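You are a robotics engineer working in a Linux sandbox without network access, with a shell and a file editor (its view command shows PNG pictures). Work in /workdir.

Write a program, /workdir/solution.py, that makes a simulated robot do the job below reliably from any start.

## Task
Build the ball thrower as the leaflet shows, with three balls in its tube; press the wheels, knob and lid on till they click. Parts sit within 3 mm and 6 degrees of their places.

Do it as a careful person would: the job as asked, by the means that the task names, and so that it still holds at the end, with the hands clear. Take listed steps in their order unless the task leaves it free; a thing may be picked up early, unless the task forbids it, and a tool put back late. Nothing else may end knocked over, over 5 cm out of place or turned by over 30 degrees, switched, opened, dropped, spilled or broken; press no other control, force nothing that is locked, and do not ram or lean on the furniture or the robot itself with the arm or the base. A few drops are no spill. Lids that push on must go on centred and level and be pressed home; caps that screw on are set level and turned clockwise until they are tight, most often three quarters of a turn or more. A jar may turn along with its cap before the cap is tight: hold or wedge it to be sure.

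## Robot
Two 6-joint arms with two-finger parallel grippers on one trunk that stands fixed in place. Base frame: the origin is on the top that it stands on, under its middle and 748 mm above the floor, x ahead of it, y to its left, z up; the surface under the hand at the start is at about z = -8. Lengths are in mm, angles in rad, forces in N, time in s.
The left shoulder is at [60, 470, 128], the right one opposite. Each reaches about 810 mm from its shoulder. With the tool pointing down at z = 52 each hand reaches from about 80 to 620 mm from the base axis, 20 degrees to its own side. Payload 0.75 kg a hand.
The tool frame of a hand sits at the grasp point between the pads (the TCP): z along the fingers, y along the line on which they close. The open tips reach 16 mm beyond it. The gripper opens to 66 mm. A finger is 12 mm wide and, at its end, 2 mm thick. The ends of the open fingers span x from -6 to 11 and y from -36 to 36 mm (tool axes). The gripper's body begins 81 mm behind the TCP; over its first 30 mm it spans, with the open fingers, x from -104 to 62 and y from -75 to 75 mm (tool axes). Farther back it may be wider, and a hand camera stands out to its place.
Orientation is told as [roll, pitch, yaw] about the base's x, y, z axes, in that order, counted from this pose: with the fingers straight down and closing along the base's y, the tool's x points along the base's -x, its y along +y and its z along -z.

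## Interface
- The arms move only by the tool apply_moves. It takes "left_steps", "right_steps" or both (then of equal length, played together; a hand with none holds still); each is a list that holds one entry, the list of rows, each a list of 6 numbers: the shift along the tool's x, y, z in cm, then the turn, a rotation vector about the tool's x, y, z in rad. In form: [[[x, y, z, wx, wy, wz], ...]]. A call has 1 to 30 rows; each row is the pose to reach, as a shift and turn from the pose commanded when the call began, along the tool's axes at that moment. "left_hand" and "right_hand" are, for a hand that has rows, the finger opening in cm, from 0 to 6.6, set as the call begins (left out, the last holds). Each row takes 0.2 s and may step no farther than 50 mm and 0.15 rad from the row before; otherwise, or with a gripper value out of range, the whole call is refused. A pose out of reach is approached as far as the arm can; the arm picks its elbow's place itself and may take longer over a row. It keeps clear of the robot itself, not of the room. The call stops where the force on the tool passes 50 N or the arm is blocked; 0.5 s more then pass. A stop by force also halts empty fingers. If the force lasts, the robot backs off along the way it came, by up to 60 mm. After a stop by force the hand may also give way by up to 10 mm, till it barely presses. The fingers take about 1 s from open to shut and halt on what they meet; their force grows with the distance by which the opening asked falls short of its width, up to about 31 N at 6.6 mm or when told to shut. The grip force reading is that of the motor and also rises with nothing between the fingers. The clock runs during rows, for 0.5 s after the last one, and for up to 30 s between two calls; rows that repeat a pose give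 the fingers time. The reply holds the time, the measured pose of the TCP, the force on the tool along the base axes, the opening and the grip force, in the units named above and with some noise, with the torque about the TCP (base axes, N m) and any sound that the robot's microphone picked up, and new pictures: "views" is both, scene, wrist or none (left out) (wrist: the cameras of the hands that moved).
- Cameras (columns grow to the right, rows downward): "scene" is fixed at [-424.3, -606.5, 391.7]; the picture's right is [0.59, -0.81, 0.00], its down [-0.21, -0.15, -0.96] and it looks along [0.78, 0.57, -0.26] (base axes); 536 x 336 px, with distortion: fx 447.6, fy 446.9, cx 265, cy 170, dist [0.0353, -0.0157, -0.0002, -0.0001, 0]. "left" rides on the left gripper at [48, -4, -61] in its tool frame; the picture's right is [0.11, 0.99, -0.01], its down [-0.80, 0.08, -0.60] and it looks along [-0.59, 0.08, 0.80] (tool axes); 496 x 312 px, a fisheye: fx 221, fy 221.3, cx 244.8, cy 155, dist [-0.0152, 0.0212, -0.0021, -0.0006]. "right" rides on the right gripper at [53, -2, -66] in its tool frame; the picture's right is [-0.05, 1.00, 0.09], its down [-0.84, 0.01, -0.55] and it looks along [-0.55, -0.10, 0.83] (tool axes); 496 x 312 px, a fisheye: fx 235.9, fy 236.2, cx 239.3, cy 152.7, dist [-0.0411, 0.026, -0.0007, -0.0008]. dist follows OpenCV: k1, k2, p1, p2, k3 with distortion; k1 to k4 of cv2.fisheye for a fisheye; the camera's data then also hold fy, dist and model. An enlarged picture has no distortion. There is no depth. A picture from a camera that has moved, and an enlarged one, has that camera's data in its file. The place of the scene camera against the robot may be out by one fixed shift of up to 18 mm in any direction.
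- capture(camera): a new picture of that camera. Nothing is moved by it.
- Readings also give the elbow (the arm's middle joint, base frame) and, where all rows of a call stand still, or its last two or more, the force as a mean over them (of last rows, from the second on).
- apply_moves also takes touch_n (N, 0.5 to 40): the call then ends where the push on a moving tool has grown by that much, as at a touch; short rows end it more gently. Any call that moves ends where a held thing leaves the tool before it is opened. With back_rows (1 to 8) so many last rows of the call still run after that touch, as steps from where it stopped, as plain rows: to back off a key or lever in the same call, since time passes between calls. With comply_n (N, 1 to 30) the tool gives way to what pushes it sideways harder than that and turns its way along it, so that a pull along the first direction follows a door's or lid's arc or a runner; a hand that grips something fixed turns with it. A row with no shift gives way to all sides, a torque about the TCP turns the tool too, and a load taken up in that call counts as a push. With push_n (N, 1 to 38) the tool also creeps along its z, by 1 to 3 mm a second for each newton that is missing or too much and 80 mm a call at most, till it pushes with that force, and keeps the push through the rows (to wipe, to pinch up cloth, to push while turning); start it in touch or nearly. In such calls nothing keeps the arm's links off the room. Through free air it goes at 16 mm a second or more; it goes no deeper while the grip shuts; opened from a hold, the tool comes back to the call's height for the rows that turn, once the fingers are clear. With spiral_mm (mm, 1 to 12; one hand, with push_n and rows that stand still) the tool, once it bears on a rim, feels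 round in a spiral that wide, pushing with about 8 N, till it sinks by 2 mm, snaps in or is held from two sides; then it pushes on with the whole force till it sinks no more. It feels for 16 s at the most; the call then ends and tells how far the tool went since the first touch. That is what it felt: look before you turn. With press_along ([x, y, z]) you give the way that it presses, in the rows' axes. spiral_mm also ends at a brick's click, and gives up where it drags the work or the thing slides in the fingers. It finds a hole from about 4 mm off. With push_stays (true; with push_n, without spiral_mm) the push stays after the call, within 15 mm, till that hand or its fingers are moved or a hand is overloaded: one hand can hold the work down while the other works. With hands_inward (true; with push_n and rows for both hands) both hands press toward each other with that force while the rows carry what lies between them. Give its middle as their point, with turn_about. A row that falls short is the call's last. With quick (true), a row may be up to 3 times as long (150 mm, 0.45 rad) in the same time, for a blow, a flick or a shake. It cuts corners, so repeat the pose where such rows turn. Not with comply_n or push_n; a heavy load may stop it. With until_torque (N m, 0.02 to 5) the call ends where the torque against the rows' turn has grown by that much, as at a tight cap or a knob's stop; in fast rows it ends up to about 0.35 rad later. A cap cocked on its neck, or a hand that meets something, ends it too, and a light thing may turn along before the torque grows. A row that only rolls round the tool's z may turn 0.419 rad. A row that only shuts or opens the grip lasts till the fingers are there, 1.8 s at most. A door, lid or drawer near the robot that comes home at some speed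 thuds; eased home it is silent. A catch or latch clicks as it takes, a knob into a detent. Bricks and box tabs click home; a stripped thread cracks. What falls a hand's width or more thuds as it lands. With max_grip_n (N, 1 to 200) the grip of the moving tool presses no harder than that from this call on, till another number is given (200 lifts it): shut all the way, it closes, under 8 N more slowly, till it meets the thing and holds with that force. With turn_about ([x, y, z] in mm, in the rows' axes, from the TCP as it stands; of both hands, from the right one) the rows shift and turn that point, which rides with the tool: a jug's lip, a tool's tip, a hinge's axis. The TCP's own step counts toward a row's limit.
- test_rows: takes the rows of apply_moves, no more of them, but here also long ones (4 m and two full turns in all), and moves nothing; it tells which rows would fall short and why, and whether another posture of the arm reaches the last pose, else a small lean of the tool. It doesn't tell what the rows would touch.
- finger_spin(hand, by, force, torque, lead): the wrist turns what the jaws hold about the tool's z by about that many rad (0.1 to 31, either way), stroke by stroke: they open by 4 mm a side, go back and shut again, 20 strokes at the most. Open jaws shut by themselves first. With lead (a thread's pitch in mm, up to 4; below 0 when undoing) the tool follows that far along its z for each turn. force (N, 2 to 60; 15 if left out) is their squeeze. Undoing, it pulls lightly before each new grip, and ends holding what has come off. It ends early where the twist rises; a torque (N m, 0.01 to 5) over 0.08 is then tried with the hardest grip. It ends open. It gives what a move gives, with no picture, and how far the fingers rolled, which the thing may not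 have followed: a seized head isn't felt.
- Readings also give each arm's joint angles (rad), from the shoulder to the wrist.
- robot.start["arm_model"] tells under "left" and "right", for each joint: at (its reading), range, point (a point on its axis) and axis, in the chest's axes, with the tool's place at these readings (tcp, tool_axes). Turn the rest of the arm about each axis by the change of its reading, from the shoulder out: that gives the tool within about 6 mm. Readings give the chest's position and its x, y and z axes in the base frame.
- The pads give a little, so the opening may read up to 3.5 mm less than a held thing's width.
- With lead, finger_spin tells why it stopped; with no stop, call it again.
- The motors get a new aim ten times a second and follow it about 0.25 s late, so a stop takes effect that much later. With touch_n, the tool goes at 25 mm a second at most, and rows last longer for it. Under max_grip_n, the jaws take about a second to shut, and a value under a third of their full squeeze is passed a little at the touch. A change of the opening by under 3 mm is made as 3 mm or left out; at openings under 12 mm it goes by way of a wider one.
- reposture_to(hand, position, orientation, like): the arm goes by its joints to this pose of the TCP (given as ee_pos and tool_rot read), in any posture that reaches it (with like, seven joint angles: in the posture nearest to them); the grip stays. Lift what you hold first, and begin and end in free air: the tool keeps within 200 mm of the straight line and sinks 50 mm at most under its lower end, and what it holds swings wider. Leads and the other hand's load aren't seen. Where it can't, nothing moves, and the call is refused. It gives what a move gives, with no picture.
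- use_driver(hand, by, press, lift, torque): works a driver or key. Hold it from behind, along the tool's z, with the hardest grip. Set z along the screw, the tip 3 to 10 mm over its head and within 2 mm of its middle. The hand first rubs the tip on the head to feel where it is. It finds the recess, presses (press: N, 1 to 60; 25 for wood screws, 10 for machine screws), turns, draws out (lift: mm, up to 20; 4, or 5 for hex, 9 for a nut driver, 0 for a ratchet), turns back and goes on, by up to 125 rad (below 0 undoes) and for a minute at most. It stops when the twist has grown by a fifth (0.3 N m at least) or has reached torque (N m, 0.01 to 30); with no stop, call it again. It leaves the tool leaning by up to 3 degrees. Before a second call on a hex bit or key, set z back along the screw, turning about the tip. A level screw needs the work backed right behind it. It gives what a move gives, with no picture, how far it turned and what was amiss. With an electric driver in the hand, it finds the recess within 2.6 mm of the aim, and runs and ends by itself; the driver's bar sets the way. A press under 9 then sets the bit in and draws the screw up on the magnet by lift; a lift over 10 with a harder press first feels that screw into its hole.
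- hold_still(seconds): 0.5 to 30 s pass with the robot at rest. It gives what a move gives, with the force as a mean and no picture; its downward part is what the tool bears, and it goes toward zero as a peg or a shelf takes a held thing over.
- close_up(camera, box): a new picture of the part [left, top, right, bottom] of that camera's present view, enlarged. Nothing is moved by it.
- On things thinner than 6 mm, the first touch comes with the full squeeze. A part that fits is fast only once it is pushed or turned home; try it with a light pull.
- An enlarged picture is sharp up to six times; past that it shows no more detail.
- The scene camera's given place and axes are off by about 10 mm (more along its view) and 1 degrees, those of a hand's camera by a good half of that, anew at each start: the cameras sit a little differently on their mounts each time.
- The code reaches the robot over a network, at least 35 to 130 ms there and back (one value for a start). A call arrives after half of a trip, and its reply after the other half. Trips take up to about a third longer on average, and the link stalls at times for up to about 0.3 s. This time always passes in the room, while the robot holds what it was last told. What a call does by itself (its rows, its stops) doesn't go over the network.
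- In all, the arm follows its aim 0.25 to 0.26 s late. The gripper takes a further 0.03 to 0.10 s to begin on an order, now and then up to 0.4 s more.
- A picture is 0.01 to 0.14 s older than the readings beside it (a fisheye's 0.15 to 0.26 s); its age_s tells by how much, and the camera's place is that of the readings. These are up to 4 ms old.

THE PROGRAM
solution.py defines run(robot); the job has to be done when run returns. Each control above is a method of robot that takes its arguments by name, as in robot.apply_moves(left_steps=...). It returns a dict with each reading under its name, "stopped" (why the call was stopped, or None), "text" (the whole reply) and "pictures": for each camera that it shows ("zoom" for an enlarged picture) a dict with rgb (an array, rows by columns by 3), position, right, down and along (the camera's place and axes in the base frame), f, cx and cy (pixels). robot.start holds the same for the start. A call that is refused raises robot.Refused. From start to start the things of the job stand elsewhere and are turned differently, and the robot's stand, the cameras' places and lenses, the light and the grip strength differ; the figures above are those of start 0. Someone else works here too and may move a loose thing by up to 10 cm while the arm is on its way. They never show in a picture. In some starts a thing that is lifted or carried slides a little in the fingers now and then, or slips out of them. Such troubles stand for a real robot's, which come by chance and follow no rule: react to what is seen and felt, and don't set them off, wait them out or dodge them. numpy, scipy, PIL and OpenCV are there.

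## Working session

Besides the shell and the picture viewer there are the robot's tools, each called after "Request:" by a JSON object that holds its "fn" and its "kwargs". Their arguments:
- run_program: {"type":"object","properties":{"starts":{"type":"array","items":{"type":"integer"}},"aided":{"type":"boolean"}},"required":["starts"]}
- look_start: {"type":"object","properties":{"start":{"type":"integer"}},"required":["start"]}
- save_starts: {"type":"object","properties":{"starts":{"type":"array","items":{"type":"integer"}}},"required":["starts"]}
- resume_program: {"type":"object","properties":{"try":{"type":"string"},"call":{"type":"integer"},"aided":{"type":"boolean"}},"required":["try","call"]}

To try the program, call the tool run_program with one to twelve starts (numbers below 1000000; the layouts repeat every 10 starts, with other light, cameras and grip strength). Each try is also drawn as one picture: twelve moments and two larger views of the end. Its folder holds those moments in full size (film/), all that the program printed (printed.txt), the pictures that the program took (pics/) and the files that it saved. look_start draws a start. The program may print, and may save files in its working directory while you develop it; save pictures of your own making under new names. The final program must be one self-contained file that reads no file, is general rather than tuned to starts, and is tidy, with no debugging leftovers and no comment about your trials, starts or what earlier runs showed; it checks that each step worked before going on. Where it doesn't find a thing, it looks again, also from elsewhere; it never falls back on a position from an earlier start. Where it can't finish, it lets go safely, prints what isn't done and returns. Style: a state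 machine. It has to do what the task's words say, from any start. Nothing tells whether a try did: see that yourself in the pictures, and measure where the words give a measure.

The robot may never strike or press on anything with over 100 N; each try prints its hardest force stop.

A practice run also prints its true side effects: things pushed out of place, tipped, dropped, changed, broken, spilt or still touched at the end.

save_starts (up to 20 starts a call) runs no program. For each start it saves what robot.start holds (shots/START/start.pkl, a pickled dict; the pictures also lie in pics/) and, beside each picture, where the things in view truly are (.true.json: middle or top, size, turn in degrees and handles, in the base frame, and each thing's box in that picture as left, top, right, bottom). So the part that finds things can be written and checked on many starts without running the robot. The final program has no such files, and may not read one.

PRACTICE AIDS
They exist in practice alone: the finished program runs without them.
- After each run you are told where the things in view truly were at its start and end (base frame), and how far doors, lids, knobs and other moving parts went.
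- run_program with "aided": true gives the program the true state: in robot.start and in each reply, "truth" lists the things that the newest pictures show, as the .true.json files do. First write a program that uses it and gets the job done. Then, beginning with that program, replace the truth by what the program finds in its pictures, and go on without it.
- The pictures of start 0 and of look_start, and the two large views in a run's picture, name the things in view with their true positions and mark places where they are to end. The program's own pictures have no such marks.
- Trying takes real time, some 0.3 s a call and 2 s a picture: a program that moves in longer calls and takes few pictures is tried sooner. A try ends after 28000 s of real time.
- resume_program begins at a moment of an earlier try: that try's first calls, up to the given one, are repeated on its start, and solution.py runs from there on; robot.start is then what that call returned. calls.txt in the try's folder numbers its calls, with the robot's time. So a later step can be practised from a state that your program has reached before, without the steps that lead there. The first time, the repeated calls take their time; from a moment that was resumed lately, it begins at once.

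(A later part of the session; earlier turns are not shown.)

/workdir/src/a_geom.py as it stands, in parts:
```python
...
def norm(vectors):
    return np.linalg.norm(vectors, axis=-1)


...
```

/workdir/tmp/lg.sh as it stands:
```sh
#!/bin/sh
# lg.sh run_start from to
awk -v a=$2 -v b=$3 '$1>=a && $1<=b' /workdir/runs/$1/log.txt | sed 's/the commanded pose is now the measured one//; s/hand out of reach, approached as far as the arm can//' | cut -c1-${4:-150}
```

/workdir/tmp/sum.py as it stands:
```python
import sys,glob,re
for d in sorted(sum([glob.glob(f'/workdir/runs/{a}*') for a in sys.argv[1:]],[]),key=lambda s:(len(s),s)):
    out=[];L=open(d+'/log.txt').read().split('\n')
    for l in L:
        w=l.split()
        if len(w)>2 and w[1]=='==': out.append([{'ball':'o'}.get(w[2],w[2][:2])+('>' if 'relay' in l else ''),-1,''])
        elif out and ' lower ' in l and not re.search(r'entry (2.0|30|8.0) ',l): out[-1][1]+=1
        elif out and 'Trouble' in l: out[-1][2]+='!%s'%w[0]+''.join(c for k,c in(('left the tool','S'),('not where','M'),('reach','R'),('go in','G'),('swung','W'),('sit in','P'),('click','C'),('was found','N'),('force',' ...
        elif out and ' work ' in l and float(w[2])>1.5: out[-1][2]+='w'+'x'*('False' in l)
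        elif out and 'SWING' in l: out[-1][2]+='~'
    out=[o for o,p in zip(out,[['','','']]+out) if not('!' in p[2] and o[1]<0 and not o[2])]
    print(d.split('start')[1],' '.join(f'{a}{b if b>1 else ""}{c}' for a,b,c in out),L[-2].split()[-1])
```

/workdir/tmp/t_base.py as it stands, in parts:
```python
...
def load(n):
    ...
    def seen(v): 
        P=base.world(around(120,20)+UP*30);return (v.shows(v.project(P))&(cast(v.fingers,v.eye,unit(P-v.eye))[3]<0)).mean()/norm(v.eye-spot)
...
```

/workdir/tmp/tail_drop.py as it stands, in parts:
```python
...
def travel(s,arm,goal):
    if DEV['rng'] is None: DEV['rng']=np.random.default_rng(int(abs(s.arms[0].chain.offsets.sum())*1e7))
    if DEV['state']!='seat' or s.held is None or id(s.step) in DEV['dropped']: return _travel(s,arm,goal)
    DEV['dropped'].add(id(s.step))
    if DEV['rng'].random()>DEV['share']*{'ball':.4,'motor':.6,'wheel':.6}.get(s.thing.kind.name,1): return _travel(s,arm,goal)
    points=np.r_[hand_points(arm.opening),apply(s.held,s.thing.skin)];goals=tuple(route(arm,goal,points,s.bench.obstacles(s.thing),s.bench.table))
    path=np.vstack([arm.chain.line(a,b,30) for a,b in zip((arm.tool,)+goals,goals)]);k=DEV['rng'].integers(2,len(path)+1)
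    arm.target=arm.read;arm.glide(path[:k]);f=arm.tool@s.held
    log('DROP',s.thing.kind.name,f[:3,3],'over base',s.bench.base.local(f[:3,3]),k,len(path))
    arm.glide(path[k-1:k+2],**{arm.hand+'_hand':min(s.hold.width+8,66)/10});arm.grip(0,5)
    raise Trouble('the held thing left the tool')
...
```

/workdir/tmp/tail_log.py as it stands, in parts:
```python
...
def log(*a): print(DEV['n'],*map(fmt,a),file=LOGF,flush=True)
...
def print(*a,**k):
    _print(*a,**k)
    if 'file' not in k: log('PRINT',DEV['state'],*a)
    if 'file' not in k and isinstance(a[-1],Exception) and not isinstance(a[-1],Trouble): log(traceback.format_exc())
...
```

Request:
{"fn": "run_program", "kwargs": {"starts": [60,61,62,63,64,65,66,67,68,69], "aided": true}}

```text
start 60: the program ran to its end; ended at 5615 s after 3784 calls; force stops 0; side effects: bt ball2 on the floor; picture: runs/032_start60/film.png
truly, at the start (base frame, mm): thrower base middle [305.0, 43.0, 60.0], turned -91.0 degrees; white ball chute middle [82.0, 229.0, 13.0], turned -42.0 degrees; wheel motor middle [155.0, -180.0, 24.0], turned -113.0 degrees; wheel motor middle [172.0, -280.0, 24.0], turned -99.0 degrees; orange ramp middle [189.0, 434.0, 21.0], turned 17.0 degrees; red wheel guard middle [493.0, -216.0, 39.0], turned -19.0 degrees; battery pack middle [387.0, -252.0, 20.0], turned -168.0 degrees; clear feed tube middle [263.0, 400.0, 62.0], turned -96.0 degrees; yellow practice ball middle [414.0, 379.0, 22.0], turned 27.0 degrees; yellow practice ball middle [405.0, 338.0, 24.0], turned 119.0 degrees; yellow practice ball middle [382.0, 274.0, 24.0], turned -115.0 degrees; green throwing wheel middle [273.0, -229.0, 2.0], turned -109.0 degrees; green throwing wheel middle [392.0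, -186.0, 2.0], turned -106.0 degrees; white speed knob middle [171.0, 237.0, 3.0], turned -53.0 degrees; blue tube lid middle [247.0, 286.0, 2.0], turned -75.0 degrees; leaflet middle [563.0, 123.0, 117.0], turned -96.0 degrees
truly, at the end (base frame, mm): thrower base middle [305.0, 43.0, 60.0], turned -91.0 degrees; white ball chute middle [304.0, 31.0, 50.0], turned 89.0 degrees; wheel motor middle [254.0, 2.0, 56.0], turned -16.0 degrees; wheel motor middle [354.0, -1.0, 56.0], turned -160.0 degrees; orange ramp middle [303.0, -66.0, 53.0], turned -90.0 degrees; red wheel guard middle [304.0, 0.0, 71.0], turned 89.0 degrees; battery pack middle [233.0, 140.0, 52.0], turned -91.0 degrees; clear feed tube middle [307.0, 136.0, 177.0], turned -141.0 degrees; yellow practice ball middle [309.0, 137.0, 171.0], turned -14.0 degrees; yellow practice ball middle [306.0, 136.0, 129.0], turned 162.0 degrees; green throwing wheel middle [354.0, -1.0, 81.0], turned -96.0 degrees; green throwing wheel middle [254.0, 2.0, 81.0], turned 163.0 degrees; white speed knob middle [233.0, 66.0, 39.0], turned 64.0 degrees; blue tube lid middle [307.0, 136.0, 242.0], turned 43.0 degrees; ball holder middle [405.0, 338.0, -1.0], turned -110.0 degrees

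start 61: the program ran to its end; ended at 3377 s after 2765 calls; force stops 0; side effects: none; picture: runs/032_start61/film.png
truly, at the start (base frame, mm): thrower base middle [342.0, 44.0, 62.0], turned -88.0 degrees; white ball chute middle [174.0, 281.0, 16.0], turned -94.0 degrees; wheel motor middle [184.0, -56.0, 27.0], turned -82.0 degrees; wheel motor middle [199.0, -125.0, 27.0], turned -107.0 degrees; orange ramp middle [458.0, -252.0, 24.0], turned -96.0 degrees; red wheel guard middle [543.0, -209.0, 42.0], turned -2.0 degrees; battery pack middle [96.0, 317.0, 23.0], turned -64.0 degrees; clear feed tube middle [261.0, 419.0, 64.0], turned -107.0 degrees; yellow practice ball middle [386.0, 379.0, 28.0], turned -98.0 degrees; yellow practice ball middle [376.0, 310.0, 28.0], turned -101.0 degrees; yellow practice ball middle [367.0, 241.0, 28.0], turned 136.0 degrees; green throwing wheel middle [316.0, -179.0, 5.0], turned -124.0 degrees; green throwing wheel middle [390.0, -149.0, 5.0], turned -76.0 degrees; white speed knob middle [280.0, 263.0, 6.0], turned -99.0 degrees; blue tube lid middle [285.0, 329.0, 6.0], turned -93.0 degrees; ball holder middle [376.0, 310.0, 3.0], turned -98.0 degrees
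truly, at the end (base frame, mm): thrower base middle [342.0, 44.0, 62.0], turned -88.0 degrees; white ball chute middle [342.0, 33.0, 48.0], turned -89.0 degrees; wheel motor middle [392.0, 3.0, 59.0], turned -35.0 degrees; wheel motor middle [294.0, 1.0, 59.0], turned 13.0 degrees; orange ramp middle [345.0, -62.0, 56.0], turned -88.0 degrees; red wheel guard middle [344.0, 2.0, 73.0], turned -88.0 degrees; battery pack middle [266.0, 136.0, 55.0], turned 92.0 degrees; clear feed tube middle [340.0, 135.0, 177.0], turned -139.0 degrees; yellow practice ball middle [339.0, 134.0, 214.0], turned 38.0 degrees; yellow practice ball middle [338.0, 135.0, 130.0], turned -98.0 degrees; yellow practice ball middle [341.0, 136.0, 172.0], turned 149.0 degrees; green throwing wheel middle [392.0, 3.0, 83.0], turned 74.0 degrees; green throwing wheel middle [294.0, 1.0, 83.0], turned 30.0 degrees; white speed knob middle [270.0, 63.0, 42.0], turned -82.0 degrees; blue tube lid middle [340.0, 135.0, 241.0], turned 8.0 degrees; ball holder middle [377.0, 310.0, 3.0], turned -95.0 degrees

start 62: the program ran to its end; ended at 4291 s after 2642 calls; force stops 0; side effects: bt ball1 on the floor; picture: runs/032_start62/film.png
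truly, at the start (base frame, mm): thrower base middle [319.0, 36.0, 58.0], turned -95.0 degrees; white ball chute middle [118.0, 221.0, 16.0], turned -92.0 degrees; wheel motor middle [271.0, 410.0, 26.0], turned -74.0 degrees; wheel motor middle [194.0, -258.0, 26.0], turned -91.0 degrees; orange ramp middle [316.0, -275.0, 23.0], turned -106.0 degrees; red wheel guard middle [427.0, -271.0, 39.0], turned 15.0 degrees; battery pack middle [192.0, -167.0, 22.0], turned -68.0 degrees; clear feed tube middle [357.0, 355.0, 59.0], turned -119.0 degrees; yellow practice ball middle [476.0, 339.0, 26.0], turned 75.0 degrees; yellow practice ball middle [465.0, 271.0, 26.0], turned -99.0 degrees; yellow practice ball middle [454.0, 204.0, 26.0], turned -149.0 degrees; green throwing wheel middle [260.0, -203.0, 6.0], turned -106.0 degrees; green throwing wheel middle [339.0, -218.0, 6.0], turned -106.0 degrees; white speed knob middle [252.0, 221.0, 7.0], turned -112.0 degrees; blue tube lid middle [314.0, 273.0, 6.0], turned -70.0 degrees; ball holder middle [465.0, 271.0, 4.0], turned -99.0 degrees
truly, at the end (base frame, mm): thrower base middle [319.0, 36.0, 58.0], turned -95.0 degrees; white ball chute middle [318.0, 26.0, 45.0], turned 85.0 degrees; wheel motor middle [271.0, 1.0, 55.0], turned 58.0 degrees; wheel motor middle [361.0, -6.0, 55.0], turned -156.0 degrees; orange ramp middle [311.0, -61.0, 52.0], turned -95.0 degrees; red wheel guard middle [316.0, -3.0, 68.0], turned -95.0 degrees; battery pack middle [261.0, 126.0, 51.0], turned 85.0 degrees; clear feed tube middle [325.0, 113.0, 165.0], turned -149.0 degrees; yellow practice ball middle [326.0, 113.0, 157.0], turned 18.0 degrees; yellow practice ball middle [326.0, 119.0, 119.0], turned -171.0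 degrees; green throwing wheel middle [361.0, -6.0, 77.0], turned 114.0 degrees; green throwing wheel middle [271.0, 1.0, 77.0], turned -142.0 degrees; white speed knob middle [256.0, 60.0, 40.0], turned -102.0 degrees; blue tube lid middle [327.0, 180.0, 22.0], turned 98.0 degrees; ball holder middle [464.0, 269.0, 4.0], turned -99.0 degrees

start 63: the program ran to its end; ended at 4915 s after 3146 calls; force stops 0; side effects: bt ball0 on the floor; picture: runs/032_start63/film.png
truly, at the start (base frame, mm): thrower base middle [292.0, 4.0, 53.0], turned -108.0 degrees; white ball chute middle [88.0, 235.0, 13.0], turned -44.0 degrees; wheel motor middle [91.0, -49.0, 23.0], turned -69.0 degrees; wheel motor middle [111.0, -222.0, 23.0], turned -111.0 degrees; orange ramp middle [373.0, -265.0, 20.0], turned -76.0 degrees; red wheel guard middle [436.0, -295.0, 35.0], turned -2.0 degrees; battery pack middle [112.0, 345.0, 19.0], turned -118.0 degrees; clear feed tube middle [200.0, 370.0, 55.0], turned -98.0 degrees; yellow practice ball middle [382.0, 368.0, 24.0], turned 24.0 degrees; yellow practice ball middle [363.0, 301.0, 24.0], turned 94.0 degrees; yellow practice ball middle [344.0, 234.0, 24.0], turned 176.0 degrees; green throwing wheel middle [205.0, -190.0, 3.0], turned -121.0 degrees; green throwing wheel middle [287.0, -228.0, 3.0], turned -139.0 degrees; white speed knob middle [211.0, 221.0, 4.0], turned -48.0 degrees; blue tube lid middle [244.0, 302.0, 3.0], turned -77.0 degrees; ball holder middle [363.0, 301.0, 2.0], turned -106.0 degrees
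truly, at the end (base frame, mm): thrower base middle [292.0, 4.0, 53.0], turned -108.0 degrees; white ball chute middle [289.0, -5.0, 41.0], turned 72.0 degrees; wheel motor middle [239.0, -17.0, 50.0], turned 119.0 degrees; wheel motor middle [322.0, -44.0, 50.0], turned 157.0 degrees; orange ramp middle [263.0, -85.0, 48.0], turned -108.0 degrees; red wheel guard middle [281.0, -30.0, 63.0], turned -108.0 degrees; battery pack middle [257.0, 104.0, 47.0], turned -108.0 degrees; clear feed tube middle [317.0, 82.0, 155.0], turned -131.0 degrees; yellow practice ball middle [316.0, 81.0, 150.0], turned 74.0 degrees; yellow practice ball middle [318.0, 82.0, 113.0], turned 160.0 degrees; green throwing wheel middle [239.0, -17.0, 72.0], turned 162.0 degrees; green throwing wheel middle [322.0, -44.0, 72.0], turned -171.0 degrees; white speed knob middle [238.0, 42.0, 36.0], turned -82.0 degrees; blue tube lid middle [317.0, 82.0, 211.0], turned -167.0 degrees; ball holder middle [362.0, 300.0, 2.0], turned -105.0 degrees

start 64: the program ran to its end; ended at 3859 s after 2497 calls; force stops 0; side effects: bt ball1 on the floor; picture: runs/032_start64/film.png
truly, at the start (base frame, mm): thrower base middle [374.0, 82.0, 57.0], turned -84.0 degrees; white ball chute middle [267.0, 309.0, 14.0], turned -99.0 degrees; wheel motor middle [165.0, -57.0, 24.0], turned -66.0 degrees; wheel motor middle [356.0, -214.0, 24.0], turned -66.0 degrees; orange ramp middle [162.0, 345.0, 21.0], turned -169.0 degrees; red wheel guard middle [485.0, -167.0, 38.0], turned 23.0 degrees; battery pack middle [433.0, -218.0, 20.0], turned -6.0 degrees; clear feed tube middle [255.0, 445.0, 59.0], turned -85.0 degrees; yellow practice ball middle [457.0, 481.0, 23.0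], turned 22.0 degrees; yellow practice ball middle [440.0, 408.0, 23.0], turned 51.0 degrees; yellow practice ball middle [423.0, 335.0, 23.0], turned -69.0 degrees; green throwing wheel middle [295.0, -122.0, 3.0], turned -83.0 degrees; green throwing wheel middle [370.0, -120.0, 3.0], turned -83.0 degrees; white speed knob middle [343.0, 361.0, 4.0], turned -82.0 degrees; blue tube lid middle [357.0, 284.0, 3.0], turned -102.0 degrees; leaflet middle [635.0, 88.0, 118.0], turned -83.0 degrees
truly, at the end (base frame, mm): thrower base middle [374.0, 82.0, 57.0], turned -84.0 degrees; white ball chute middle [375.0, 72.0, 44.0], turned -84.0 degrees; wheel motor middle [425.0, 46.0, 54.0], turned 14.0 degrees; wheel motor middle [331.0, 38.0, 54.0], turned 56.0 degrees; orange ramp middle [383.0, -20.0, 51.0], turned -84.0 degrees; red wheel guard middle [378.0, 42.0, 68.0], turned -84.0 degrees; battery pack middle [295.0, 165.0, 50.0], turned -84.0 degrees; clear feed tube middle [365.0, 170.0, 168.0], turned -110.0 degrees; yellow practice ball middle [366.0, 171.0, 163.0], turned -6.0 degrees; yellow practice ball middle [364.0, 169.0, 123.0], turned -93.0 degrees; green throwing wheel middle [425.0, 46.0, 78.0], turned -33.0 degrees; green throwing wheel middle [331.0, 38.0, 78.0], turned -113.0 degrees; white speed knob middle [304.0, 95.0, 38.0], turned -121.0 degrees; blue tube lid middle [365.0, 170.0, 229.0], turned -79.0 degrees; ball holder middle [438.0, 408.0, 0.0], turned -103.0 degrees

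start 65: the program ran to its end; ended at 3675 s after 2442 calls; force stops 0; side effects: bt ball0 on the floor; picture: runs/032_start65/film.png
truly, at the start (base frame, mm): thrower base middle [368.0, 1.0, 54.0], turned -91.0 degrees; white ball chute middle [100.0, 135.0, 14.0], turned -93.0 degrees; wheel motor middle [199.0, -110.0, 24.0], turned -79.0 degrees; wheel motor middle [129.0, -229.0, 24.0], turned -112.0 degrees; orange ramp middle [163.0, 358.0, 21.0], turned 165.0 degrees; red wheel guard middle [405.0, -260.0, 36.0], turned -13.0 degrees; battery pack middle [262.0, -256.0, 20.0], turned 8.0 degrees; clear feed tube middle [258.0, 337.0, 56.0], turned -113.0 degrees; yellow practice ball middle [488.0, 315.0, 23.0], turned -109.0 degrees; yellow practice ball middle [465.0, 247.0, 23.0], turned -109.0 degrees; yellow practice ball middle [442.0, 179.0, 23.0], turned -50.0 degrees; green throwing wheel middle [152.0, -177.0, 4.0], turned -74.0 degrees; green throwing wheel middle [326.0, -192.0, 4.0], turned -65.0 degrees; white speed knob middle [184.0, 129.0, 5.0], turned -68.0 degrees; blue tube lid middle [323.0, 317.0, 4.0], turned -131.0 degrees; leaflet middle [593.0, -52.0, 136.0], turned -92.0 degrees
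truly, at the end (base frame, mm): thrower base middle [368.0, 2.0, 54.0], turned -91.0 degrees; white ball chute middle [369.0, -7.0, 42.0], turned 89.0 degrees; wheel motor middle [324.0, -35.0, 51.0], turned -136.0 degrees; wheel motor middle [411.0, -36.0, 51.0], turned 172.0 degrees; orange ramp middle [367.0, -93.0, 49.0], turned -91.0 degrees; red wheel guard middle [367.0, -36.0, 64.0], turned -91.0 degrees; battery pack middle [305.0, 86.0, 48.0], turned 88.0 degrees; clear feed tube middle [369.0, 83.0, 156.0], turned -125.0 degrees; yellow practice ball middle [1853.0, 123.0, -726.0], turned -122.0 degrees; yellow practice ball middle [370.0, 84.0, 151.0], turned -74.0 degrees; yellow practice ball middle [369.0, 82.0, 114.0], turned -52.0 degrees; green throwing wheel middle [411.0, -36.0, 73.0], turned -103.0 degrees; green throwing wheel middle [324.0, -35.0, 73.0], turned -80.0 degrees; white speed knob middle [306.0, 21.0, 37.0], turned -83.0 degrees; blue tube lid middle [369.0, 83.0, 212.0], turned -86.0 degrees; ball holder middle [465.0, 248.0, 2.0], turned -109.0 degrees

start 66: the program ran to its end; ended at 3866 s after 2410 calls; force stops 0; side effects: bt ball1 on the floor; picture: runs/032_start66/film.png
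truly, at the start (base frame, mm): thrower base middle [259.0, 22.0, 58.0], turned -89.0 degrees; white ball chute middle [186.0, 290.0, 16.0], turned -85.0 degrees; wheel motor middle [199.0, -140.0, 27.0], turned -118.0 degrees; wheel motor middle [66.0, -117.0, 27.0], turned -143.0 degrees; orange ramp middle [355.0, -255.0, 24.0], turned -70.0 degrees; red wheel guard middle [493.0, -188.0, 39.0], turned -40.0 degrees; battery pack middle [228.0, 399.0, 23.0], turned -60.0 degrees; clear feed tube middle [291.0, 381.0, 60.0], turned -72.0 degrees; yellow practice ball middle [400.0, 407.0, 27.0], turned -98.0 degrees; yellow practice ball middle [389.0, 334.0, 27.0], turned 172.0 degrees; yellow practice ball middle [379.0, 261.0, 27.0], turned -65.0 degrees; green throwing wheel middle [270.0, -173.0, 6.0], turned -111.0 degrees; green throwing wheel middle [360.0, -190.0, 6.0], turned -107.0 degrees; white speed knob middle [286.0, 225.0, 7.0], turned -102.0 degrees; blue tube lid middle [264.0, 295.0, 7.0], turned -95.0 degrees; ball holder middle [389.0, 334.0, 4.0], turned -98.0 degrees
truly, at the end (base frame, mm): thrower base middle [259.0, 22.0, 58.0], turned -89.0 degrees; white ball chute middle [259.0, 12.0, 45.0], turned -90.0 degrees; wheel motor middle [214.0, -16.0, 55.0], turned 110.0 degrees; wheel motor middle [304.0, -16.0, 55.0], turned 127.0 degrees; orange ramp middle [259.0, -75.0, 52.0], turned -89.0 degrees; red wheel guard middle [259.0, -16.0, 68.0], turned -89.0 degrees; battery pack middle [190.0, 108.0, 51.0], turned -89.0 degrees; clear feed tube middle [258.0, 107.0, 164.0], turned -117.0 degrees; yellow practice ball middle [259.0, 106.0, 120.0], turned -145.0 degrees; yellow practice ball middle [257.0, 108.0, 159.0], turned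 -60.0 degrees; green throwing wheel middle [304.0, -16.0, 77.0], turned 129.0 degrees; green throwing wheel middle [214.0, -16.0, 77.0], turned 147.0 degrees; white speed knob middle [193.0, 41.0, 40.0], turned -132.0 degrees; blue tube lid middle [258.0, 107.0, 222.0], turned -155.0 degrees; ball holder middle [390.0, 336.0, 4.0], turned -98.0 degrees

start 67: the program ran to its end; ended at 3185 s after 1966 calls; force stops 0; side effects: bt ball0 on the floor; picture: runs/032_start67/film.png
truly, at the start (base frame, mm): thrower base middle [361.0, 104.0, 63.0], turned -90.0 degrees; white ball chute middle [213.0, 352.0, 19.0], turned -59.0 degrees; wheel motor middle [151.0, 49.0, 30.0], turned -107.0 degrees; wheel motor middle [313.0, -209.0, 30.0], turned -128.0 degrees; orange ramp middle [417.0, -176.0, 27.0], turned -64.0 degrees; red wheel guard middle [497.0, -137.0, 43.0], turned 11.0 degrees; battery pack middle [269.0, 500.0, 26.0], turned -126.0 degrees; clear feed tube middle [304.0, 423.0, 65.0], turned -106.0 degrees; yellow practice ball middle [397.0, 452.0, 29.0], turned -74.0 degrees; yellow practice ball middle [418.0, 381.0, 29.0], turned -101.0 degrees; yellow practice ball middle [438.0, 311.0, 29.0], turned -119.0 degrees; green throwing wheel middle [320.0, -120.0, 8.0], turned -80.0 degrees; green throwing wheel middle [394.0, -92.0, 8.0], turned -79.0 degrees; white speed knob middle [335.0, 281.0, 9.0], turned -79.0 degrees; blue tube lid middle [301.0, 338.0, 9.0], turned -80.0 degrees; leaflet middle [654.0, -28.0, 128.0], turned -89.0 degrees
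truly, at the end (base frame, mm): thrower base middle [361.0, 104.0, 63.0], turned -90.0 degrees; white ball chute middle [361.0, 93.0, 49.0], turned 90.0 degrees; wheel motor middle [408.0, 63.0, 60.0], turned -35.0 degrees; wheel motor middle [314.0, 64.0, 60.0], turned 160.0 degrees; orange ramp middle [361.0, 1.0, 57.0], turned -91.0 degrees; red wheel guard middle [362.0, 64.0, 73.0], turned -90.0 degrees; battery pack middle [291.0, 195.0, 56.0], turned -90.0 degrees; clear feed tube middle [361.0, 192.0, 173.0], turned -136.0 degrees; yellow practice ball middle [2296.0, 217.0, -721.0], turned -69.0 degrees; yellow practice ball middle [362.0, 191.0, 168.0], turned -142.0 degrees; yellow practice ball middle [361.0, 193.0, 128.0], turned -134.0 degrees; green throwing wheel middle [408.0, 63.0, 83.0], turned -50.0 degrees; green throwing wheel middle [314.0, 64.0, 83.0], turned -64.0 degrees; white speed knob middle [293.0, 124.0, 44.0], turned -49.0 degrees; blue tube lid middle [361.0, 192.0, 235.0], turned -89.0 degrees; ball holder middle [417.0, 383.0, 6.0], turned -74.0 degrees

start 68: the program ran to its end; ended at 3000 s after 1865 calls; force stops 0; side effects: bt ball0 on the floor; bt ball1 on the floor; picture: runs/032_start68/film.png
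truly, at the start (base frame, mm): thrower base middle [270.0, 40.0, 61.0], turned -97.0 degrees; white ball chute middle [282.0, 327.0, 15.0], turned -86.0 degrees; wheel motor middle [163.0, -167.0, 26.0], turned -112.0 degrees; wheel motor middle [328.0, -238.0, 26.0], turned -120.0 degrees; orange ramp middle [202.0, -246.0, 23.0], turned 79.0 degrees; red wheel guard middle [444.0, -228.0, 40.0], turned 2.0 degrees; battery pack middle [146.0, 275.0, 22.0], turned -94.0 degrees; clear feed tube middle [378.0, 395.0, 63.0], turned -104.0 degrees; yellow practice ball middle [468.0, 332.0, 25.0], turned -120.0 degrees; yellow practice ball middle [463.0, 259.0, 25.0], turned -94.0 degrees; yellow practice ball middle [457.0, 186.0, 25.0], turned -94.0 degrees; green throwing wheel middle [249.0, -146.0, 5.0], turned -84.0 degrees; green throwing wheel middle [382.0, -176.0, 5.0], turned -91.0 degrees; white speed knob middle [368.0, 235.0, 6.0], turned -125.0 degrees; blue tube lid middle [354.0, 308.0, 5.0], turned -90.0 degrees; ball holder middle [463.0, 259.0, 1.0], turned -94.0 degrees
truly, at the end (base frame, mm): thrower base middle [270.0, 40.0, 61.0], turned -97.0 degrees; white ball chute middle [269.0, 29.0, 47.0], turned 83.0 degrees; wheel motor middle [216.0, 5.0, 58.0], turned -68.0 degrees; wheel motor middle [314.0, -7.0, 58.0], turned -171.0 degrees; orange ramp middle [258.0, -65.0, 54.0], turned -97.0 degrees; red wheel guard middle [265.0, -1.0, 72.0], turned -97.0 degrees; battery pack middle [209.0, 141.0, 53.0], turned -97.0 degrees; clear feed tube middle [281.0, 130.0, 175.0], turned -134.0 degrees; yellow practice ball middle [281.0, 131.0, 128.0], turned -117.0 degrees; green throwing wheel middle [314.0, -7.0, 82.0], turned -166.0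 degrees; green throwing wheel middle [216.0, 5.0, 82.0], turned -83.0 degrees; white speed knob middle [202.0, 69.0, 41.0], turned 50.0 degrees; blue tube lid middle [281.0, 130.0, 238.0], turned -113.0 degrees; ball holder middle [463.0, 260.0, 1.0], turned -95.0 degrees

start 69: the program ran to its end; ended at 3733 s after 2279 calls; force stops 0; side effects: bt ball2 on the floor; picture: runs/032_start69/film.png
truly, at the start (base frame, mm): thrower base middle [316.0, 47.0, 58.0], turned -98.0 degrees; white ball chute middle [177.0, 274.0, 15.0], turned -125.0 degrees; wheel motor middle [113.0, -68.0, 25.0], turned -98.0 degrees; wheel motor middle [99.0, -159.0, 25.0], turned -67.0 degrees; orange ramp middle [328.0, -200.0, 22.0], turned -58.0 degrees; red wheel guard middle [484.0, -119.0, 39.0], turned 10.0 degrees; battery pack middle [209.0, 417.0, 21.0], turned -87.0 degrees; clear feed tube middle [301.0, 422.0, 60.0], turned -111.0 degrees; yellow practice ball middle [422.0, 424.0, 26.0], turned -51.0 degrees; yellow practice ball middle [436.0, 357.0, 26.0], turned -78.0 degrees; yellow practice ball middle [450.0, 291.0, 26.0], turned 167.0 degrees; green throwing wheel middle [246.0, -129.0, 4.0], turned -77.0 degrees; green throwing wheel middle [378.0, -147.0, 4.0], turned -108.0 degrees; white speed knob middle [234.0, 253.0, 5.0], turned -104.0 degrees; blue tube lid middle [278.0, 350.0, 5.0], turned -67.0 degrees; ball holder middle [436.0, 357.0, 2.0], turned -78.0 degrees
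truly, at the end (base frame, mm): thrower base middle [316.0, 47.0, 58.0], turned -98.0 degrees; white ball chute middle [314.0, 37.0, 45.0], turned -98.0 degrees; wheel motor middle [357.0, -13.0, 59.0], turned -2.0 degrees; wheel motor middle [264.0, 13.0, 55.0], turned 70.0 degrees; orange ramp middle [303.0, -54.0, 52.0], turned -98.0 degrees; red wheel guard middle [310.0, 7.0, 69.0], turned -97.0 degrees; battery pack middle [259.0, 144.0, 51.0], turned 83.0 degrees; clear feed tube middle [328.0, 133.0, 167.0], turned -149.0 degrees; yellow practice ball middle [329.0, 134.0, 162.0], turned -109.0 degrees; yellow practice ball middle [327.0, 132.0, 123.0], turned -96.0 degrees; yellow practice ball middle [1940.0, 382.0, -725.0], turned 113.0 degrees; green throwing wheel middle [358.0, -34.0, 68.0], turned -158.0 degrees; green throwing wheel middle [264.0, 13.0, 78.0], turned -163.0 degrees; white speed knob middle [252.0, 75.0, 39.0], turned -110.0 degrees; blue tube lid middle [328.0, 133.0, 228.0], turned -105.0 degrees; ball holder middle [435.0, 358.0, 2.0], turned -77.0 degrees
```

```bash
cd /workdir; python3 tmp/sum.py 032; grep -H "DROP\|SKIP" runs/032_start*/log.txt | sed 's/runs.032_start//; s/.log.txt//; s/over base//' | awk '{printf "%s %s %s; ", $1,$2=="SKIP"?"SKIP":"",$3}'
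```

```text
60 ch!96S ch> ch>~ ch!314 ch> ch>~ ch3~~~~~w mo mo!693S mo wh wh tu> ra> ra2!1338M ra gu kn ba> ba> ba> ba tu o!2195S o o!2497S o o!2759S!2894N!3034N!3171N!3308N li!3423S li> li> li!3620S li 4985
61 ch mo mo!219S mo wh wh ra4 gu kn ba> ba3~~ tu~ o!994S o o o!1737S o li!1917S li> li37!2346G li> li>!2500M li> li> li2 3336
62 ch!79M ch3 mo2 mo!315S mo> mo> mo!540S mo3 wh2 wh ra2 gu kn ba> ba tu o!1288S o o!1605N!1673N!1809N!1949N!2093N li!2205S li~~!2321M li!2439 li!2534M li!2638 3731
63 ch2 mo mo!230S mo>!346 mo> mo2 wh2 wh ra> ra2 gu kn ba> ba2 tu o!1213S o o!1532N!1598N!1743N!1881N!2019N li!2137S li> li37!2593G li> li>!2747M li> li>!2893M li> li> li 4190
64 ch mo mo!223S mo> mo2 wh wh ra>!630S!632S ra gu kn2 ba> ba~ tu o!1163S o o o> o!1586S!1716N!1855N!1994N!2137N li!2249S li> li> li 3587
65 ch mo mo!224S mo wh wh ra> ra> ra3 gu kn ba tu o!1127 o!1250S o o!1588N!1654N!1793N!1933N!2073N li!2187S li> li> li 3175
66 ch mo2 mo!229S mo wh2 wh ra3 gu6 kn2 ba tu o!980S o o o!1358S!1494N!1630N!1768N!1909N li!2023S!2161N li> li> li 3454
67 ch mo mo!226S mo wh2 wh ra2w gu kn ba~ tu o!895S o o!1215N!1282N!1418N!1558N!1696N li!1810S li~ 2938
68 ch mo mo!222S mo> mo wh wh ra gu2~wx kn ba tu o!922S o!1171N!1238N!1391N!1549N!1706N li 2818
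69 chw mo mo!227S mo> mo wh2 wh ra gu kn ba!783S ba2~~~~wx~ tu o!1057S o o!1378N!1443N!1584N!1723N!1861N li!1975S li> li>!2140S li 3505
60:691  motor; 60:2193  ball; 60:2757  ball; 60:3309 SKIP ball; 60:3421  lid; 61:217  motor; 61:992  ball; 61:1735  ball; 61:1915  lid; 62:313  motor; 62:1286  ball; 62:2094 SKIP ball; 62:2203  lid; 62:2639 SKIP lid; 63:228  motor; 63:1211  ball; 63:2020 SKIP ball; 63:2135  lid; 64:221  motor; 64:1161  ball; 64:1584  ball; 64:2138 SKIP ball; 64:2247  lid; 65:222  motor; 65:1248  ball; 65:2074 SKIP ball; 65:2185  lid; 66:227  motor; 66:978  ball; 66:1356  ball; 66:1910 SKIP ball; 66:2021  lid; 67:224  motor; 67:893  ball; 67:1697 SKIP ball; 67:1808  lid; 68:220  motor; 68:920  ball; 68:1707 SKIP ball; 69:225  motor; 69:1055  ball; 69:1862 SKIP ball; 69:1973  lid; 
```

```bash
cd /workdir && cat > tmp/t13.py <<'EOF'
import pickle,glob,re,numpy as np
np.set_printoptions(precision=0,suppress=True)
for d in sorted(glob.glob('/workdir/runs/032*')):
    S,st=pickle.load(open(d+'/log.pkl','rb'));L=open(d+'/log.txt').read().split('\n');T={int(l.split()[0]):float(l.split()[1]) for l in open(d+'/calls.txt') if l.split()[0].isdigit()}
    for l in L:
        if 'DROP ball' in l or (d.endswith('60') and l.startswith('2497 PRINT')):
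            n=int(l.split()[0]);seen=[];out=''
            before=[t['centre'] for s in S if n-60<s['n']<n for t in s['truth'] or [] if 'practice' in t['name']]
            for s in S:
                if n<s['n']<n+75:
                    for t in s['truth'] or []:
                        c=np.array(t['centre'])
                        if 'practice' in t['name'] and not any(np.linalg.norm(c-o)<5 for o in seen+before) and len(seen)<4: seen.append(c);out+=' +%.0fs %s'%(T[s['n']]-T[n],c.astype(int))
            print(d[-2:],l.replace('DROP ball','').replace('over base','')[:60],out)
EOF
python3 tmp/t13.py
```

```text
60 2193  [378 271 89]  [-218 67 90] 2 16  +18s [305 221  14]
60 2497 PRINT grasp Trouble: the left arm stopped: stopped in r  +2s [403 383  21] +2s [307 137 129] +2s [305 221  14]
60 2757  [301 178 276]  [-130 -3.5 265] 11 14  +23s [ 284 1945 -726]
61 992  [383 381 89]  [-318 49 88] 2 19  +17s [151 373  17]
61 1735  [294 197 272]  [-145 -40 262] 33 42  +22s [256 276  17]
62 1286  [467 270 89]  [-257 130 95] 2 16  +18s [1550  937 -723]
63 1211  [378 370 86]  [-403 -33 99] 2 19  +18s [2210  578 -727]
64 1161  [440 406 88]  [-316 97 93] 2 18  +19s [541 -19  14]
64 1584  [319 132 266]  [-56 -48 270] 24 30  +19s [-1272 -2118  -726]
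65 1248  [481 318 88]  [-341 117 97] 2 28  +20s [1853  123 -726]
66 978  [393 334 96]  [-326 140 100] 2 19  +19s [ 393 -264   17]
66 1356  [297 -3.9 259]  [29 38 271] 18 23  +20s [293  -2 129]
67 893  [405 451 94]  [-348 30 95] 2 19  +20s [2296  217 -721]
68 920  [471 332 93]  [-302 159 94] 2 19  +17s [ 514 1147 -724] +17s [1223  250 -694]
69 1055  [454 291 94]  [-260 104 98] 2 16  +18s [1940  382 -725]
```

```bash
cd /workdir && tmp/lg.sh 032_start65 1060 1130 200 | grep -v "fit base"; echo; tmp/lg.sh 032_start60 2440 2500 200| grep -v "fit base"; echo; grep -h "Trouble" runs/032_start6[023]/log.txt | grep -v "left the tool\|no ball" | cut -c1-120
```

```text
1073   lower [-.5 -1.0 -.3 1.7] entry 24 F 1.3
1077   fit tube [-.5 -.1 .6] [-.0 2.4 .0] 0.71 68 agree 0.52 [-2.0 .4 1.1] 0
1080   fit tube [-.0 -.1 .0] [-.2 .1 .0] 0.80 41 agree 0.39 [-1.1 -.7 1.0] 1
1083   fit tube [-.0 -.0 -.1] [.0 -.1 -.0] 0.76 39 agree 0.39 [-.8 -.9 1.6] 1
1099   lower [.8 -1.5 -1.0 1.3] entry 15.8 F 5.4
1101   fit tube [-.0 .1 .5] [.1 .2 -.0] 0.69 31 agree 0.40 [-.7 -.4 1.6] 1
1101   work 1.0 True above -1.2 [2.5 -2.5 5.2]
1101  SEATED tube tool [-.9 .0 1.3] base [.8 .8 -1.2] [-7.0 -10.6 -.0]
1107   fit tube [.2 .1 .9] [2.1 2.4 -.3] 0.62 30 agree 0.28
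1108 plan 6.0 1
1108 == ball left  lean 0.24  t 1558
1112   match [-.7 -.4 -2.8 -.0 .0 -.0] 0.81
1115   fit ball [-.1 -.6 -.7] [.0 -.0 -.0] 1.00 36 agree 0.84
1127   lower [1.6 -1.2 20 -2.4] entry 25 F 6.4
1127 PRINT grasp Trouble: the fingers did not get round the ball

2440   lower [.1 -.7 .8 -.6] entry 28 F .8
2470   TEXT grasp ['stopped in row 1 (left hand): the held thing left the tool; ']
2484   TEXT grasp ['stopped in row 1 (left hand): the held thing left the tool; ']
2496   pinch 43 40 calls 56
2497   TEXT grasp ['stopped in row 1 (left hand): the held thing left the tool; ']
2497 PRINT grasp Trouble: the left arm stopped: stopped in row 1 (left hand): the held thing left the tool; 
2500   fit ball [.4 -.1 .3] [-.0 -.0 .0] 0.62 33 agree 0.74 [-.8 3.0 1.3] 32

314 PRINT grasp Trouble: the fingers missed the chute
1338 PRINT seat Trouble: the base is not where it was
79 PRINT approach Trouble: the chute is not where it was
2321 PRINT seat Trouble: the base is not where it was
2439 PRINT grasp Trouble: the fingers did not get round the lid
2534 PRINT approach Trouble: the lid is not where it was
2638 PRINT grasp Trouble: the fingers did not get round the lid
346 PRINT grasp Trouble: the fingers did not get round the motor
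2593 PRINT seat Trouble: the lid does not go in
2747 PRINT approach Trouble: the lid is not where it was
2893 PRINT approach Trouble: the lid is not where it was
```

```bash
cd /workdir; grep -H "IDENT" runs/032_start*/log.txt | sed 's/runs.032_start//; s/.log.txt//; s/ IDENT //; s/true//' | sort -k2,2 -s | awk '$2!="ball"' | cut -c1-100; grep -h "IDENT ball" runs/032_start*/log.txt | awk '{printf "%s%s ", $5, ($0 ~ /true \[-?[0-9]?\.[0-9] -?[0-9]?\.[0-9] /)?"+":"-"}'
```

```text
69:871 battery 4 0.73 [210 417 23] up [-.0 -.0 1.0]   [2.0 1.1 1.8] 0
60:182 chute 4 0.75 [72 220 13.4] up [-.0 1.0 .0]   [-2.8 .3 .4] 0
60:402 chute 4 0.84 [86 288 10.4] up [.0 1.0 -.0]   [-3.2 .0 .4] 90
60:3394 lid 4 0.85 [243 285 3.1] up [-.0 .0 1.0]   [-4.0 -1.4 1.1] 0
60:3499 lid 4 0.82 [262 278 2.8] up [-.0 .0 -1.0]   [-3.7 -2.0 .8] 180
60:3710 lid 4 0.86 [68 120 1.5] up [.0 .0 1.0]   [-4.5 -.1 -.5] 0
61:1993 lid 4 0.84 [224 33 26] up [1.0 .0 -.0]   [-3.0 2.0 .2] 90
61:2448 lid 4 0.83 [143 170 6.4] up [-.0 -.0 -1.0]   [-2.3 2.6 .4] 180
61:2586 lid 4 0.83 [127 144 6.4] up [-.0 -.0 -1.0]   [-2.7 3.4 .4] 180
62:2177 lid 4 0.85 [316 274 7.6] up [-.0 .0 1.0]   [2.0 1.5 1.6] 0
62:2291 lid 4 0.71 [326 184 14.4] up [-.0 .0 1.0]   [1.2 -1.4 -6.6] 140
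62:2424 lid 4 0.75 [327 177 16.5] up [.0 .0 1.0]   [-.0 -1.4 -6.5] 130
62:2521 lid 4 0.73 [327 176 17.6] up [-.0 .0 1.0]   [.0 -1.5 -5.4] 130
62:2620 lid 4 0.60 [331 177 16.1] up [.0 .0 1.0]   [3.9 -2.6 -5.9] 133
63:2107 lid 4 0.84 [241 306 3.4] up [-.0 -.0 1.0]   [-2.5 4.2 .4] 0
63:2221 lid 4 0.68 [312 143 19.2] up [-.3 -.6 .8] propped  [-.1 -.5 -.8] 130
63:2696 lid 4 0.83 [85 210 2.4] up [-.0 -.0 -1.0]   [-.5 4.1 -.6] 180
63:2833 lid 4 0.83 [49 192 2.4] up [-.0 -.0 -1.0]   [-.5 3.5 -.6] 180
63:2978 lid 4 0.83 [49 194 2.6] up [-.0 -.0 -1.0]   [-.9 4.4 -.4] 180
64:2222 lid 4 0.83 [356 282 2.8] up [.0 .0 1.0]   [-1.1 -1.8 -.2] 0
64:2329 lid 4 0.81 [513 465 -.2] up [-.0 .0 -1.0]   [.4 -3.5 -3.2] 180
65:2159 lid 4 0.87 [322 317 4.8] up [-.0 .0 1.0]   [-1.1 -.0 .8] 0
65:2271 lid 4 0.81 [395 225 4.7] up [-.0 .0 -1.0]  
66:1995 lid 4 0.85 [268 293 8.5] up [-.0 .0 1.0]   [4.1 -1.8 1.5] 0
66:2109 lid 4 0.60 [261 188 7.7] up [-.0 .0 -1.0]   [2.8 -.9 .7] 180
66:2127 lid 4 0.26 [295 103 54] up [1.0 .0 .0] propped  [37 -86 47] 180
66:2144 lid 4 0.44 [263 106 217] up [.0 .0 1.0]   [5.2 -83 210] 180
66:2161 lid 4 0.52 [318 62 42] up [1.0 .0 .3] propped  [60 -127 35] 180
66:2244 lid 4 0.60 [261 187 8.9] up [-.0 .0 -1.0]   [3.3 -1.5 1.9] 180
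67:1782 lid 4 0.87 [309 337 7.5] up [.0 .0 1.0]   [8.3 -.9 -1.5] 0
67:1890 lid 4 0.80 [366 449 13.6] up [.0 .0 1.0]   [9.9 -.9 -1.4] 14
68:1792 lid 4 0.88 [351 307 4.7] up [-.0 .0 1.0]   [-1.6 -.8 -.3] 0
69:1947 lid 4 0.86 [281 351 6.2] up [.0 .0 1.0]   [3.2 .8 1.2] 0
69:2059 lid 4 0.67 [335 221 5.0] up [.0 -.0 -1.0]  
69:2226 lid 4 0.86 [127 246 6.2] up [.0 .0 1.0]   [2.1 -.2 1.2] 0
60:779 motor 4 0.73 [151 -187 26] up [.0 .0 1.0]   [-3.9 -4.1 1.8] 0
61:305 motor 4 0.74 [198 -125 30] up [.0 .0 1.0]   [-3.6 2.3 2.7] 0
62:406 motor 4 0.63 [206 410 14.5] up [1.0 -.0 .0]   [3.0 2.5 .5] 90
62:637 motor 4 0.65 [116 -80 29] up [.0 .0 1.0]   [1.7 2.4 2.8] 0
63:316 motor 3 0.72 [53 -82 7.3] up [1.0 .0 .0]   [-.4 .5 -3.7] 90
63:430 motor 3 0.73 [52 -81 8.8] up [1.0 .0 .0]   [-.5 1.1 -2.2] 90
64:311 motor 4 0.77 [330 -269 11.4] up [1.0 -.0 .0]   [-7.5 -3.3 .4] 90
65:310 motor 4 0.73 [215 -117 27] up [.0 .0 1.0]   [1.6 .7 2.7] 0
66:315 motor 4 0.42 [313 114 39] up [1.0 -.0 .0] propped  [8.9 129 -16.2] 0
66:333 motor 4 0.65 [234 -141 29] up [.0 .0 1.0]   [1.7 2.7 2.5] 0
67:313 motor 4 0.69 [311 -190 31] up [.0 .0 1.0]   [4.1 -2.4 .5] 0
68:309 motor 4 0.76 [100 -173 11.3] up [1.0 .0 .0]   [-.2 .4 -1.7] 90
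69:313 motor 4 0.73 [150 -189 14.1] up [1.0 -.0 .0]   [2.0 .8 2.1] 90
64:721 ramp 4 0.78 [157 56 22] up [.0 -.0 1.0]   [-4.0 .1 1.4] 0
0.71+ 0.66+ 0.67+ 0.71+ 0.82+ 0.47+ 0.28- 0.07- 0.06- 0.47+ 0.23- 0.03- 0.10- 0.50+ 0.16- 0.25- 0.06- 0.48+ 0.16- 0.28- 0.11- 0.85+ 0.84+ 0.83+ 0.86+ 0.87+ 0.86+ 0.14- 0.07- -0.06- 0.26- 0.50+ 0.24- 0.10- 0.04- 0.51+ 0.02- 0.12- 0.10- 0.49+ 0.13- 0.11- 0.07- 0.79+ 0.79+ 0.30- 0.05- 0.07- 0.19- 0.51+ 0.17- 0.15- 0.14- 0.55+ 0.11- 0.39- 0.16- 0.50+ 0.10- 0.17- 0.03- 0.81+ 0.81+ 0.77+ 0.50+ 0.07- 0.15- 0.24- 0.51+ 0.17- 0.01- 0.16- 0.48+ 0.23- 0.20- 0.17- 0.52+ 0.25- 0.07- 0.06- 0.82+ 0.77+ 0.22- 0.28- 0.22- 0.09- 0.48+ 0.05- 0.09- 0.22- 0.50+ 0.11- 0.16- 0.06- 0.48+ 0.31- 0.19- -0.06- 0.85+ 0.82+ 0.80+ 0.36- 0.44+ 0.12- 0.12- 0.12- 0.46+ 0.23- 0.22- 0.43+ 0.20- 0.05- 0.11- 0.45+ 0.11- 0.22- 0.12- 0.83+ 0.82+ 0.27- 0.28- 0.09- 0.04- 0.48+ 0.15- 0.03- 0.03- 0.49+ 0.22- 0.21- 0.09- 0.47+ 0.11- 0.10- 0.02- 0.85+ 0.40- 0.08- 0.00- -0.01- 0.00- 0.45+ 0.04- 0.08- 0.07- 0.04- 0.14- 0.50+ 0.13- 0.08- 0.01- 0.45+ 0.11- 0.28- 0.05- 0.05- 0.82+ 0.82+ 0.41- 0.33- -0.04- -0.00- 0.50+ 0.16- 0.13- 0.09- 0.47+ 0.40- 0.09- 0.05- 0.46+ 0.07- 0.17- 0.08- 
```

```bash
cd /workdir && grep "MOVED" runs/032_start69/log.txt | grep "motor\|wheel\|guard" | cut -c1-120 | tail -5; tmp/lg.sh 032_start69 2059 2142 170 | grep -v "fit base"; echo; tmp/lg.sh 032_start63 316 346 150; echo; tmp/lg.sh 032_start60 182 314 130 | grep -v "fit base\|crowding"
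```

```text
228   MOVED wheel motor [148 -190 12.0] tilt 90 from [99 -160 25]
489   MOVED wheel motor [359 5.0 86] tilt 1 from [357 1.0 55]
491   MOVED wheel motor [357 -13.0 59] tilt 67 from [357 1.0 55]
491   MOVED green throwing wheel [358 -34 68] tilt 67 from [357 .0 79]
2059  IDENT lid 4 0.67 [335 221 5.0] up [.0 -.0 -1.0]  true
2060 plan 13.8 2
2060 == lid left relay [93 208 25] lean 2.45 fallen t 3235
2064   match [.2 .8 -.7 .0 -.0 -120] 0.84
2067   fit lid [.3 -.0 .4] [.2 -.1 .0] 1.00 32 agree 0.84
2082   lower [.7 -1.0 1.5 2.8] entry 15.2 F 3.5
2086   fit lid [.4 -.1 -1.0] [.0 2.2 .0] 0.87 68 agree 0.86 [1.3 2.5 .3] 180
2097   lower [1.0 .8 8.6 -3.6] entry 30 F 1.1
2101   lower [1.4 1.4 -.7 2.0] entry 5.0 F 9.1
2106 plan 4.8 1
2106 == lid left relay [84 268 -3.1] lean 0.69 fallen t 3281
2112   match [3.4 2.4 -1.8 .0 .0 8.5] 0.84
2115   fit lid [.3 -.1 -.5] [-.0 1.3 -1.0] 0.99 73 agree 0.85 [.2 -.6 .7] 90
2134   lower [.1 .6 .2 2.9] entry 34 F 1.1
2138   fit lid [-.1 -.2 -1.2] [.0 .3 .0] 0.80 55 agree 0.86 [1.9 -.5 -1.2] 90
2140   TEXT set_down ['stopped in row 7 (left hand): the held thing left the tool; ']
2140 PRINT set_down Trouble: the left arm stopped: stopped in row 7 (left hand): the held thing left the tool; 
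2141   MOVED blue tube lid [125 246 5.0] tilt 0 from [85 211 24]

316  IDENT motor 3 0.72 [53 -82 7.3] up [1.0 .0 .0]  true [-.4 .5 -3.7] 90
319 plan 6.6 1
319 == motor right relay [204 -292 -6.1] lean 0.79 fallen t 952
325   match [1.5 1.3 -.7 -.0 .0 .7] 0.74
328   fit motor [-.2 .2 .4] [.0 .3 -9.8] 0.72 110 agree 0.75
346   lower [-.4 .7 4.0 9.7] entry 21 F 16.2
346 PRINT grasp Trouble: the fingers did not get round the motor

182  IDENT chute 4 0.75 [72 220 13.4] up [-.0 1.0 .0]  true [-2.8 .3 .4] 0
184 plan 13.1 2
184 == chute left relay [74 130 57] lean 1.57 fallen t 1091
189   match [.4 -.4 -3.1 -.0 -.0 7.3] 0.80
192   fit chute [-1.1 .8 6.2] [.5 1.2 -34] 0.88 130 agree 0.82 [-2.5 -8.1 -.3] 0
195   fit chute [-.0 .6 -.6] [-.2 -.9 .1] 0.85 126 agree 0.80
212   lower [-.1 .4 .2 .8] entry 23 F 1.6
216   fit chute [1.5 1.4 -1.2] [-4.3 2.2 .3] 0.78 68 agree 0.38 [4.4 2.6 -6.9] 0
224   lower [.1 -.3 9.6 1.3] entry 30 F -.2
229   lower [.2 -2.5 -3.0 -15.0] entry 5.0 F 18.2
233 plan 4.0 1
233 == chute left relay [84 284 -7.1] lean 0.69 fallen t 1138
238   match [-5.1 -.4 -.9 .0 .0 7.1] 0.42
241   fit chute [-.0 -1.2 1.1] [.5 .3 26] 0.49 92 agree 0.44 [-.9 -1.1 -2.1] 90
267   lower [1.2 -1.0 1.4 7.8] entry 69 F 1.6
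271   fit chute [1.2 -1.7 -7.8] [-15.3 8.2 .3] 0.44 90 agree 0.61 [-.6 1.8 -1.4] 91
271   SWING [1.4 -.0 1.5] [-1.0 8.9 1.3] 0.53
280   lower [-.2 -1.2 7.4 1.1] entry 30 F 1.6
284   lower [.1 -1.0 2.6 1.4] entry 5.0 F 30
288 == chute left  lean 0.12  t 1185
292   match [2.0 2.4 -.3 .0 -.0 -41] 0.76
295   fit chute [-1.0 -.6 -7.2] [5.3 1.7 -44] 0.45 91 agree 0.84 [1.6 4.3 9.1] 90
298   fit chute [.0 -.4 -1.2] [-.4 1.1 2.4] 0.44 82 agree 0.85
313   lower [.1 -.3 -.6 3.3] entry 25 F .8
314 PRINT grasp Trouble: the fingers missed the chute
```

```bash
cd /workdir && tmp/lg.sh 032_start69 425 500 150 | grep -v "fit base"; sed -n '474,492p' runs/032_start69/calls.txt | cut -c1-110; ls runs/032_start69/d04[4-9]*
```

```text
427   match [-.5 .6 -.0 .0 .0 -.0] 0.86
430   fit wheel [-.0 .1 .2] [-.5 1.0 .1] 0.98 123 agree 0.87
443   lower [-.4 -1.0 1.3 -2.5] entry 14.6 F .7
447   fit wheel [-.1 .5 -.0] [1.3 -3.5 -.0] 0.83 121 agree 0.91 [.7 1.9 1.4] 0
450   fit wheel [-.0 -.0 .1] [.1 .2 -.0] 0.89 129 agree 0.87 [3.1 -.2 1.1] 0
453   fit wheel [.0 .0 -.0] [-.0 .0 .0] 0.97 141 agree 0.89 [2.9 .2 1.0] 1
465   lower [.5 1.5 14.3 -1.8] entry 16.4 F 16.1
473   lower [.6 1.0 .9 3.0] entry 16.4 F 14.6
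475   fit wheel [.0 -.0 -.0] [.0 -.0 -.0] 0.92 134 agree 0.88 [3.0 -.3 .5] 0
475   work 1.0 True above .9 [-1.6 -2.2 15.6]
475  SEATED wheel tool [-.8 .5 -.8] base [-.6 .6 .9] [5.5 -4.8 -.0]
482   lower [.5 .7 10.5 1.5] entry 2.0 F 12.6
486   push 25 [-2.9 -3.3 -15.0] [-1.0 -1.8 15.2]
487   TEXT press ['heard: snap']
487   push 30 [-3.0 -3.0 -15.9] [-1.5 -1.0 19.2]
489   MOVED wheel motor [359 5.0 86] tilt 1 from [357 1.0 55]
490 == wheel right  lean 0.00  t 1143
491   MOVED wheel motor [357 -13.0 59] tilt 67 from [357 1.0 55]
491   MOVED green throwing wheel [358 -34 68] tilt 67 from [357 .0 79]
494   match [-.2 .2 -.6 .0 .0 -.0] 0.86
497   fit wheel [-.4 .2 -.1] [.6 -.4 -.0] 0.99 126 agree 0.87 [3.0 -.2 .5] 0
474 715.8 s apply_moves
475 715.8 s capture
476 717.1 s apply_moves
477 718.7 s apply_moves
478 720.3 s apply_moves
479 721.9 s apply_moves
480 723.0 s apply_moves
481 724.6 s apply_moves
482 725.6 s apply_moves
483 726.8 s apply_moves
484 728.0 s apply_moves
485 729.2 s apply_moves
486 730.4 s apply_moves
487 731.6 s apply_moves
488 732.8 s apply_moves
489 734.0 s apply_moves
490 735.0 s apply_moves
491 736.0 s apply_moves
492 739.6 s apply_moves
runs/032_start69/d0447_grasp_wheel.jpg
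runs/032_start69/d0450_seat_wheel.jpg
runs/032_start69/d0453_seat_wheel.jpg
runs/032_start69/d0475_seat_wheel.jpg
runs/032_start69/d0497_approach_wheel.jpg
```

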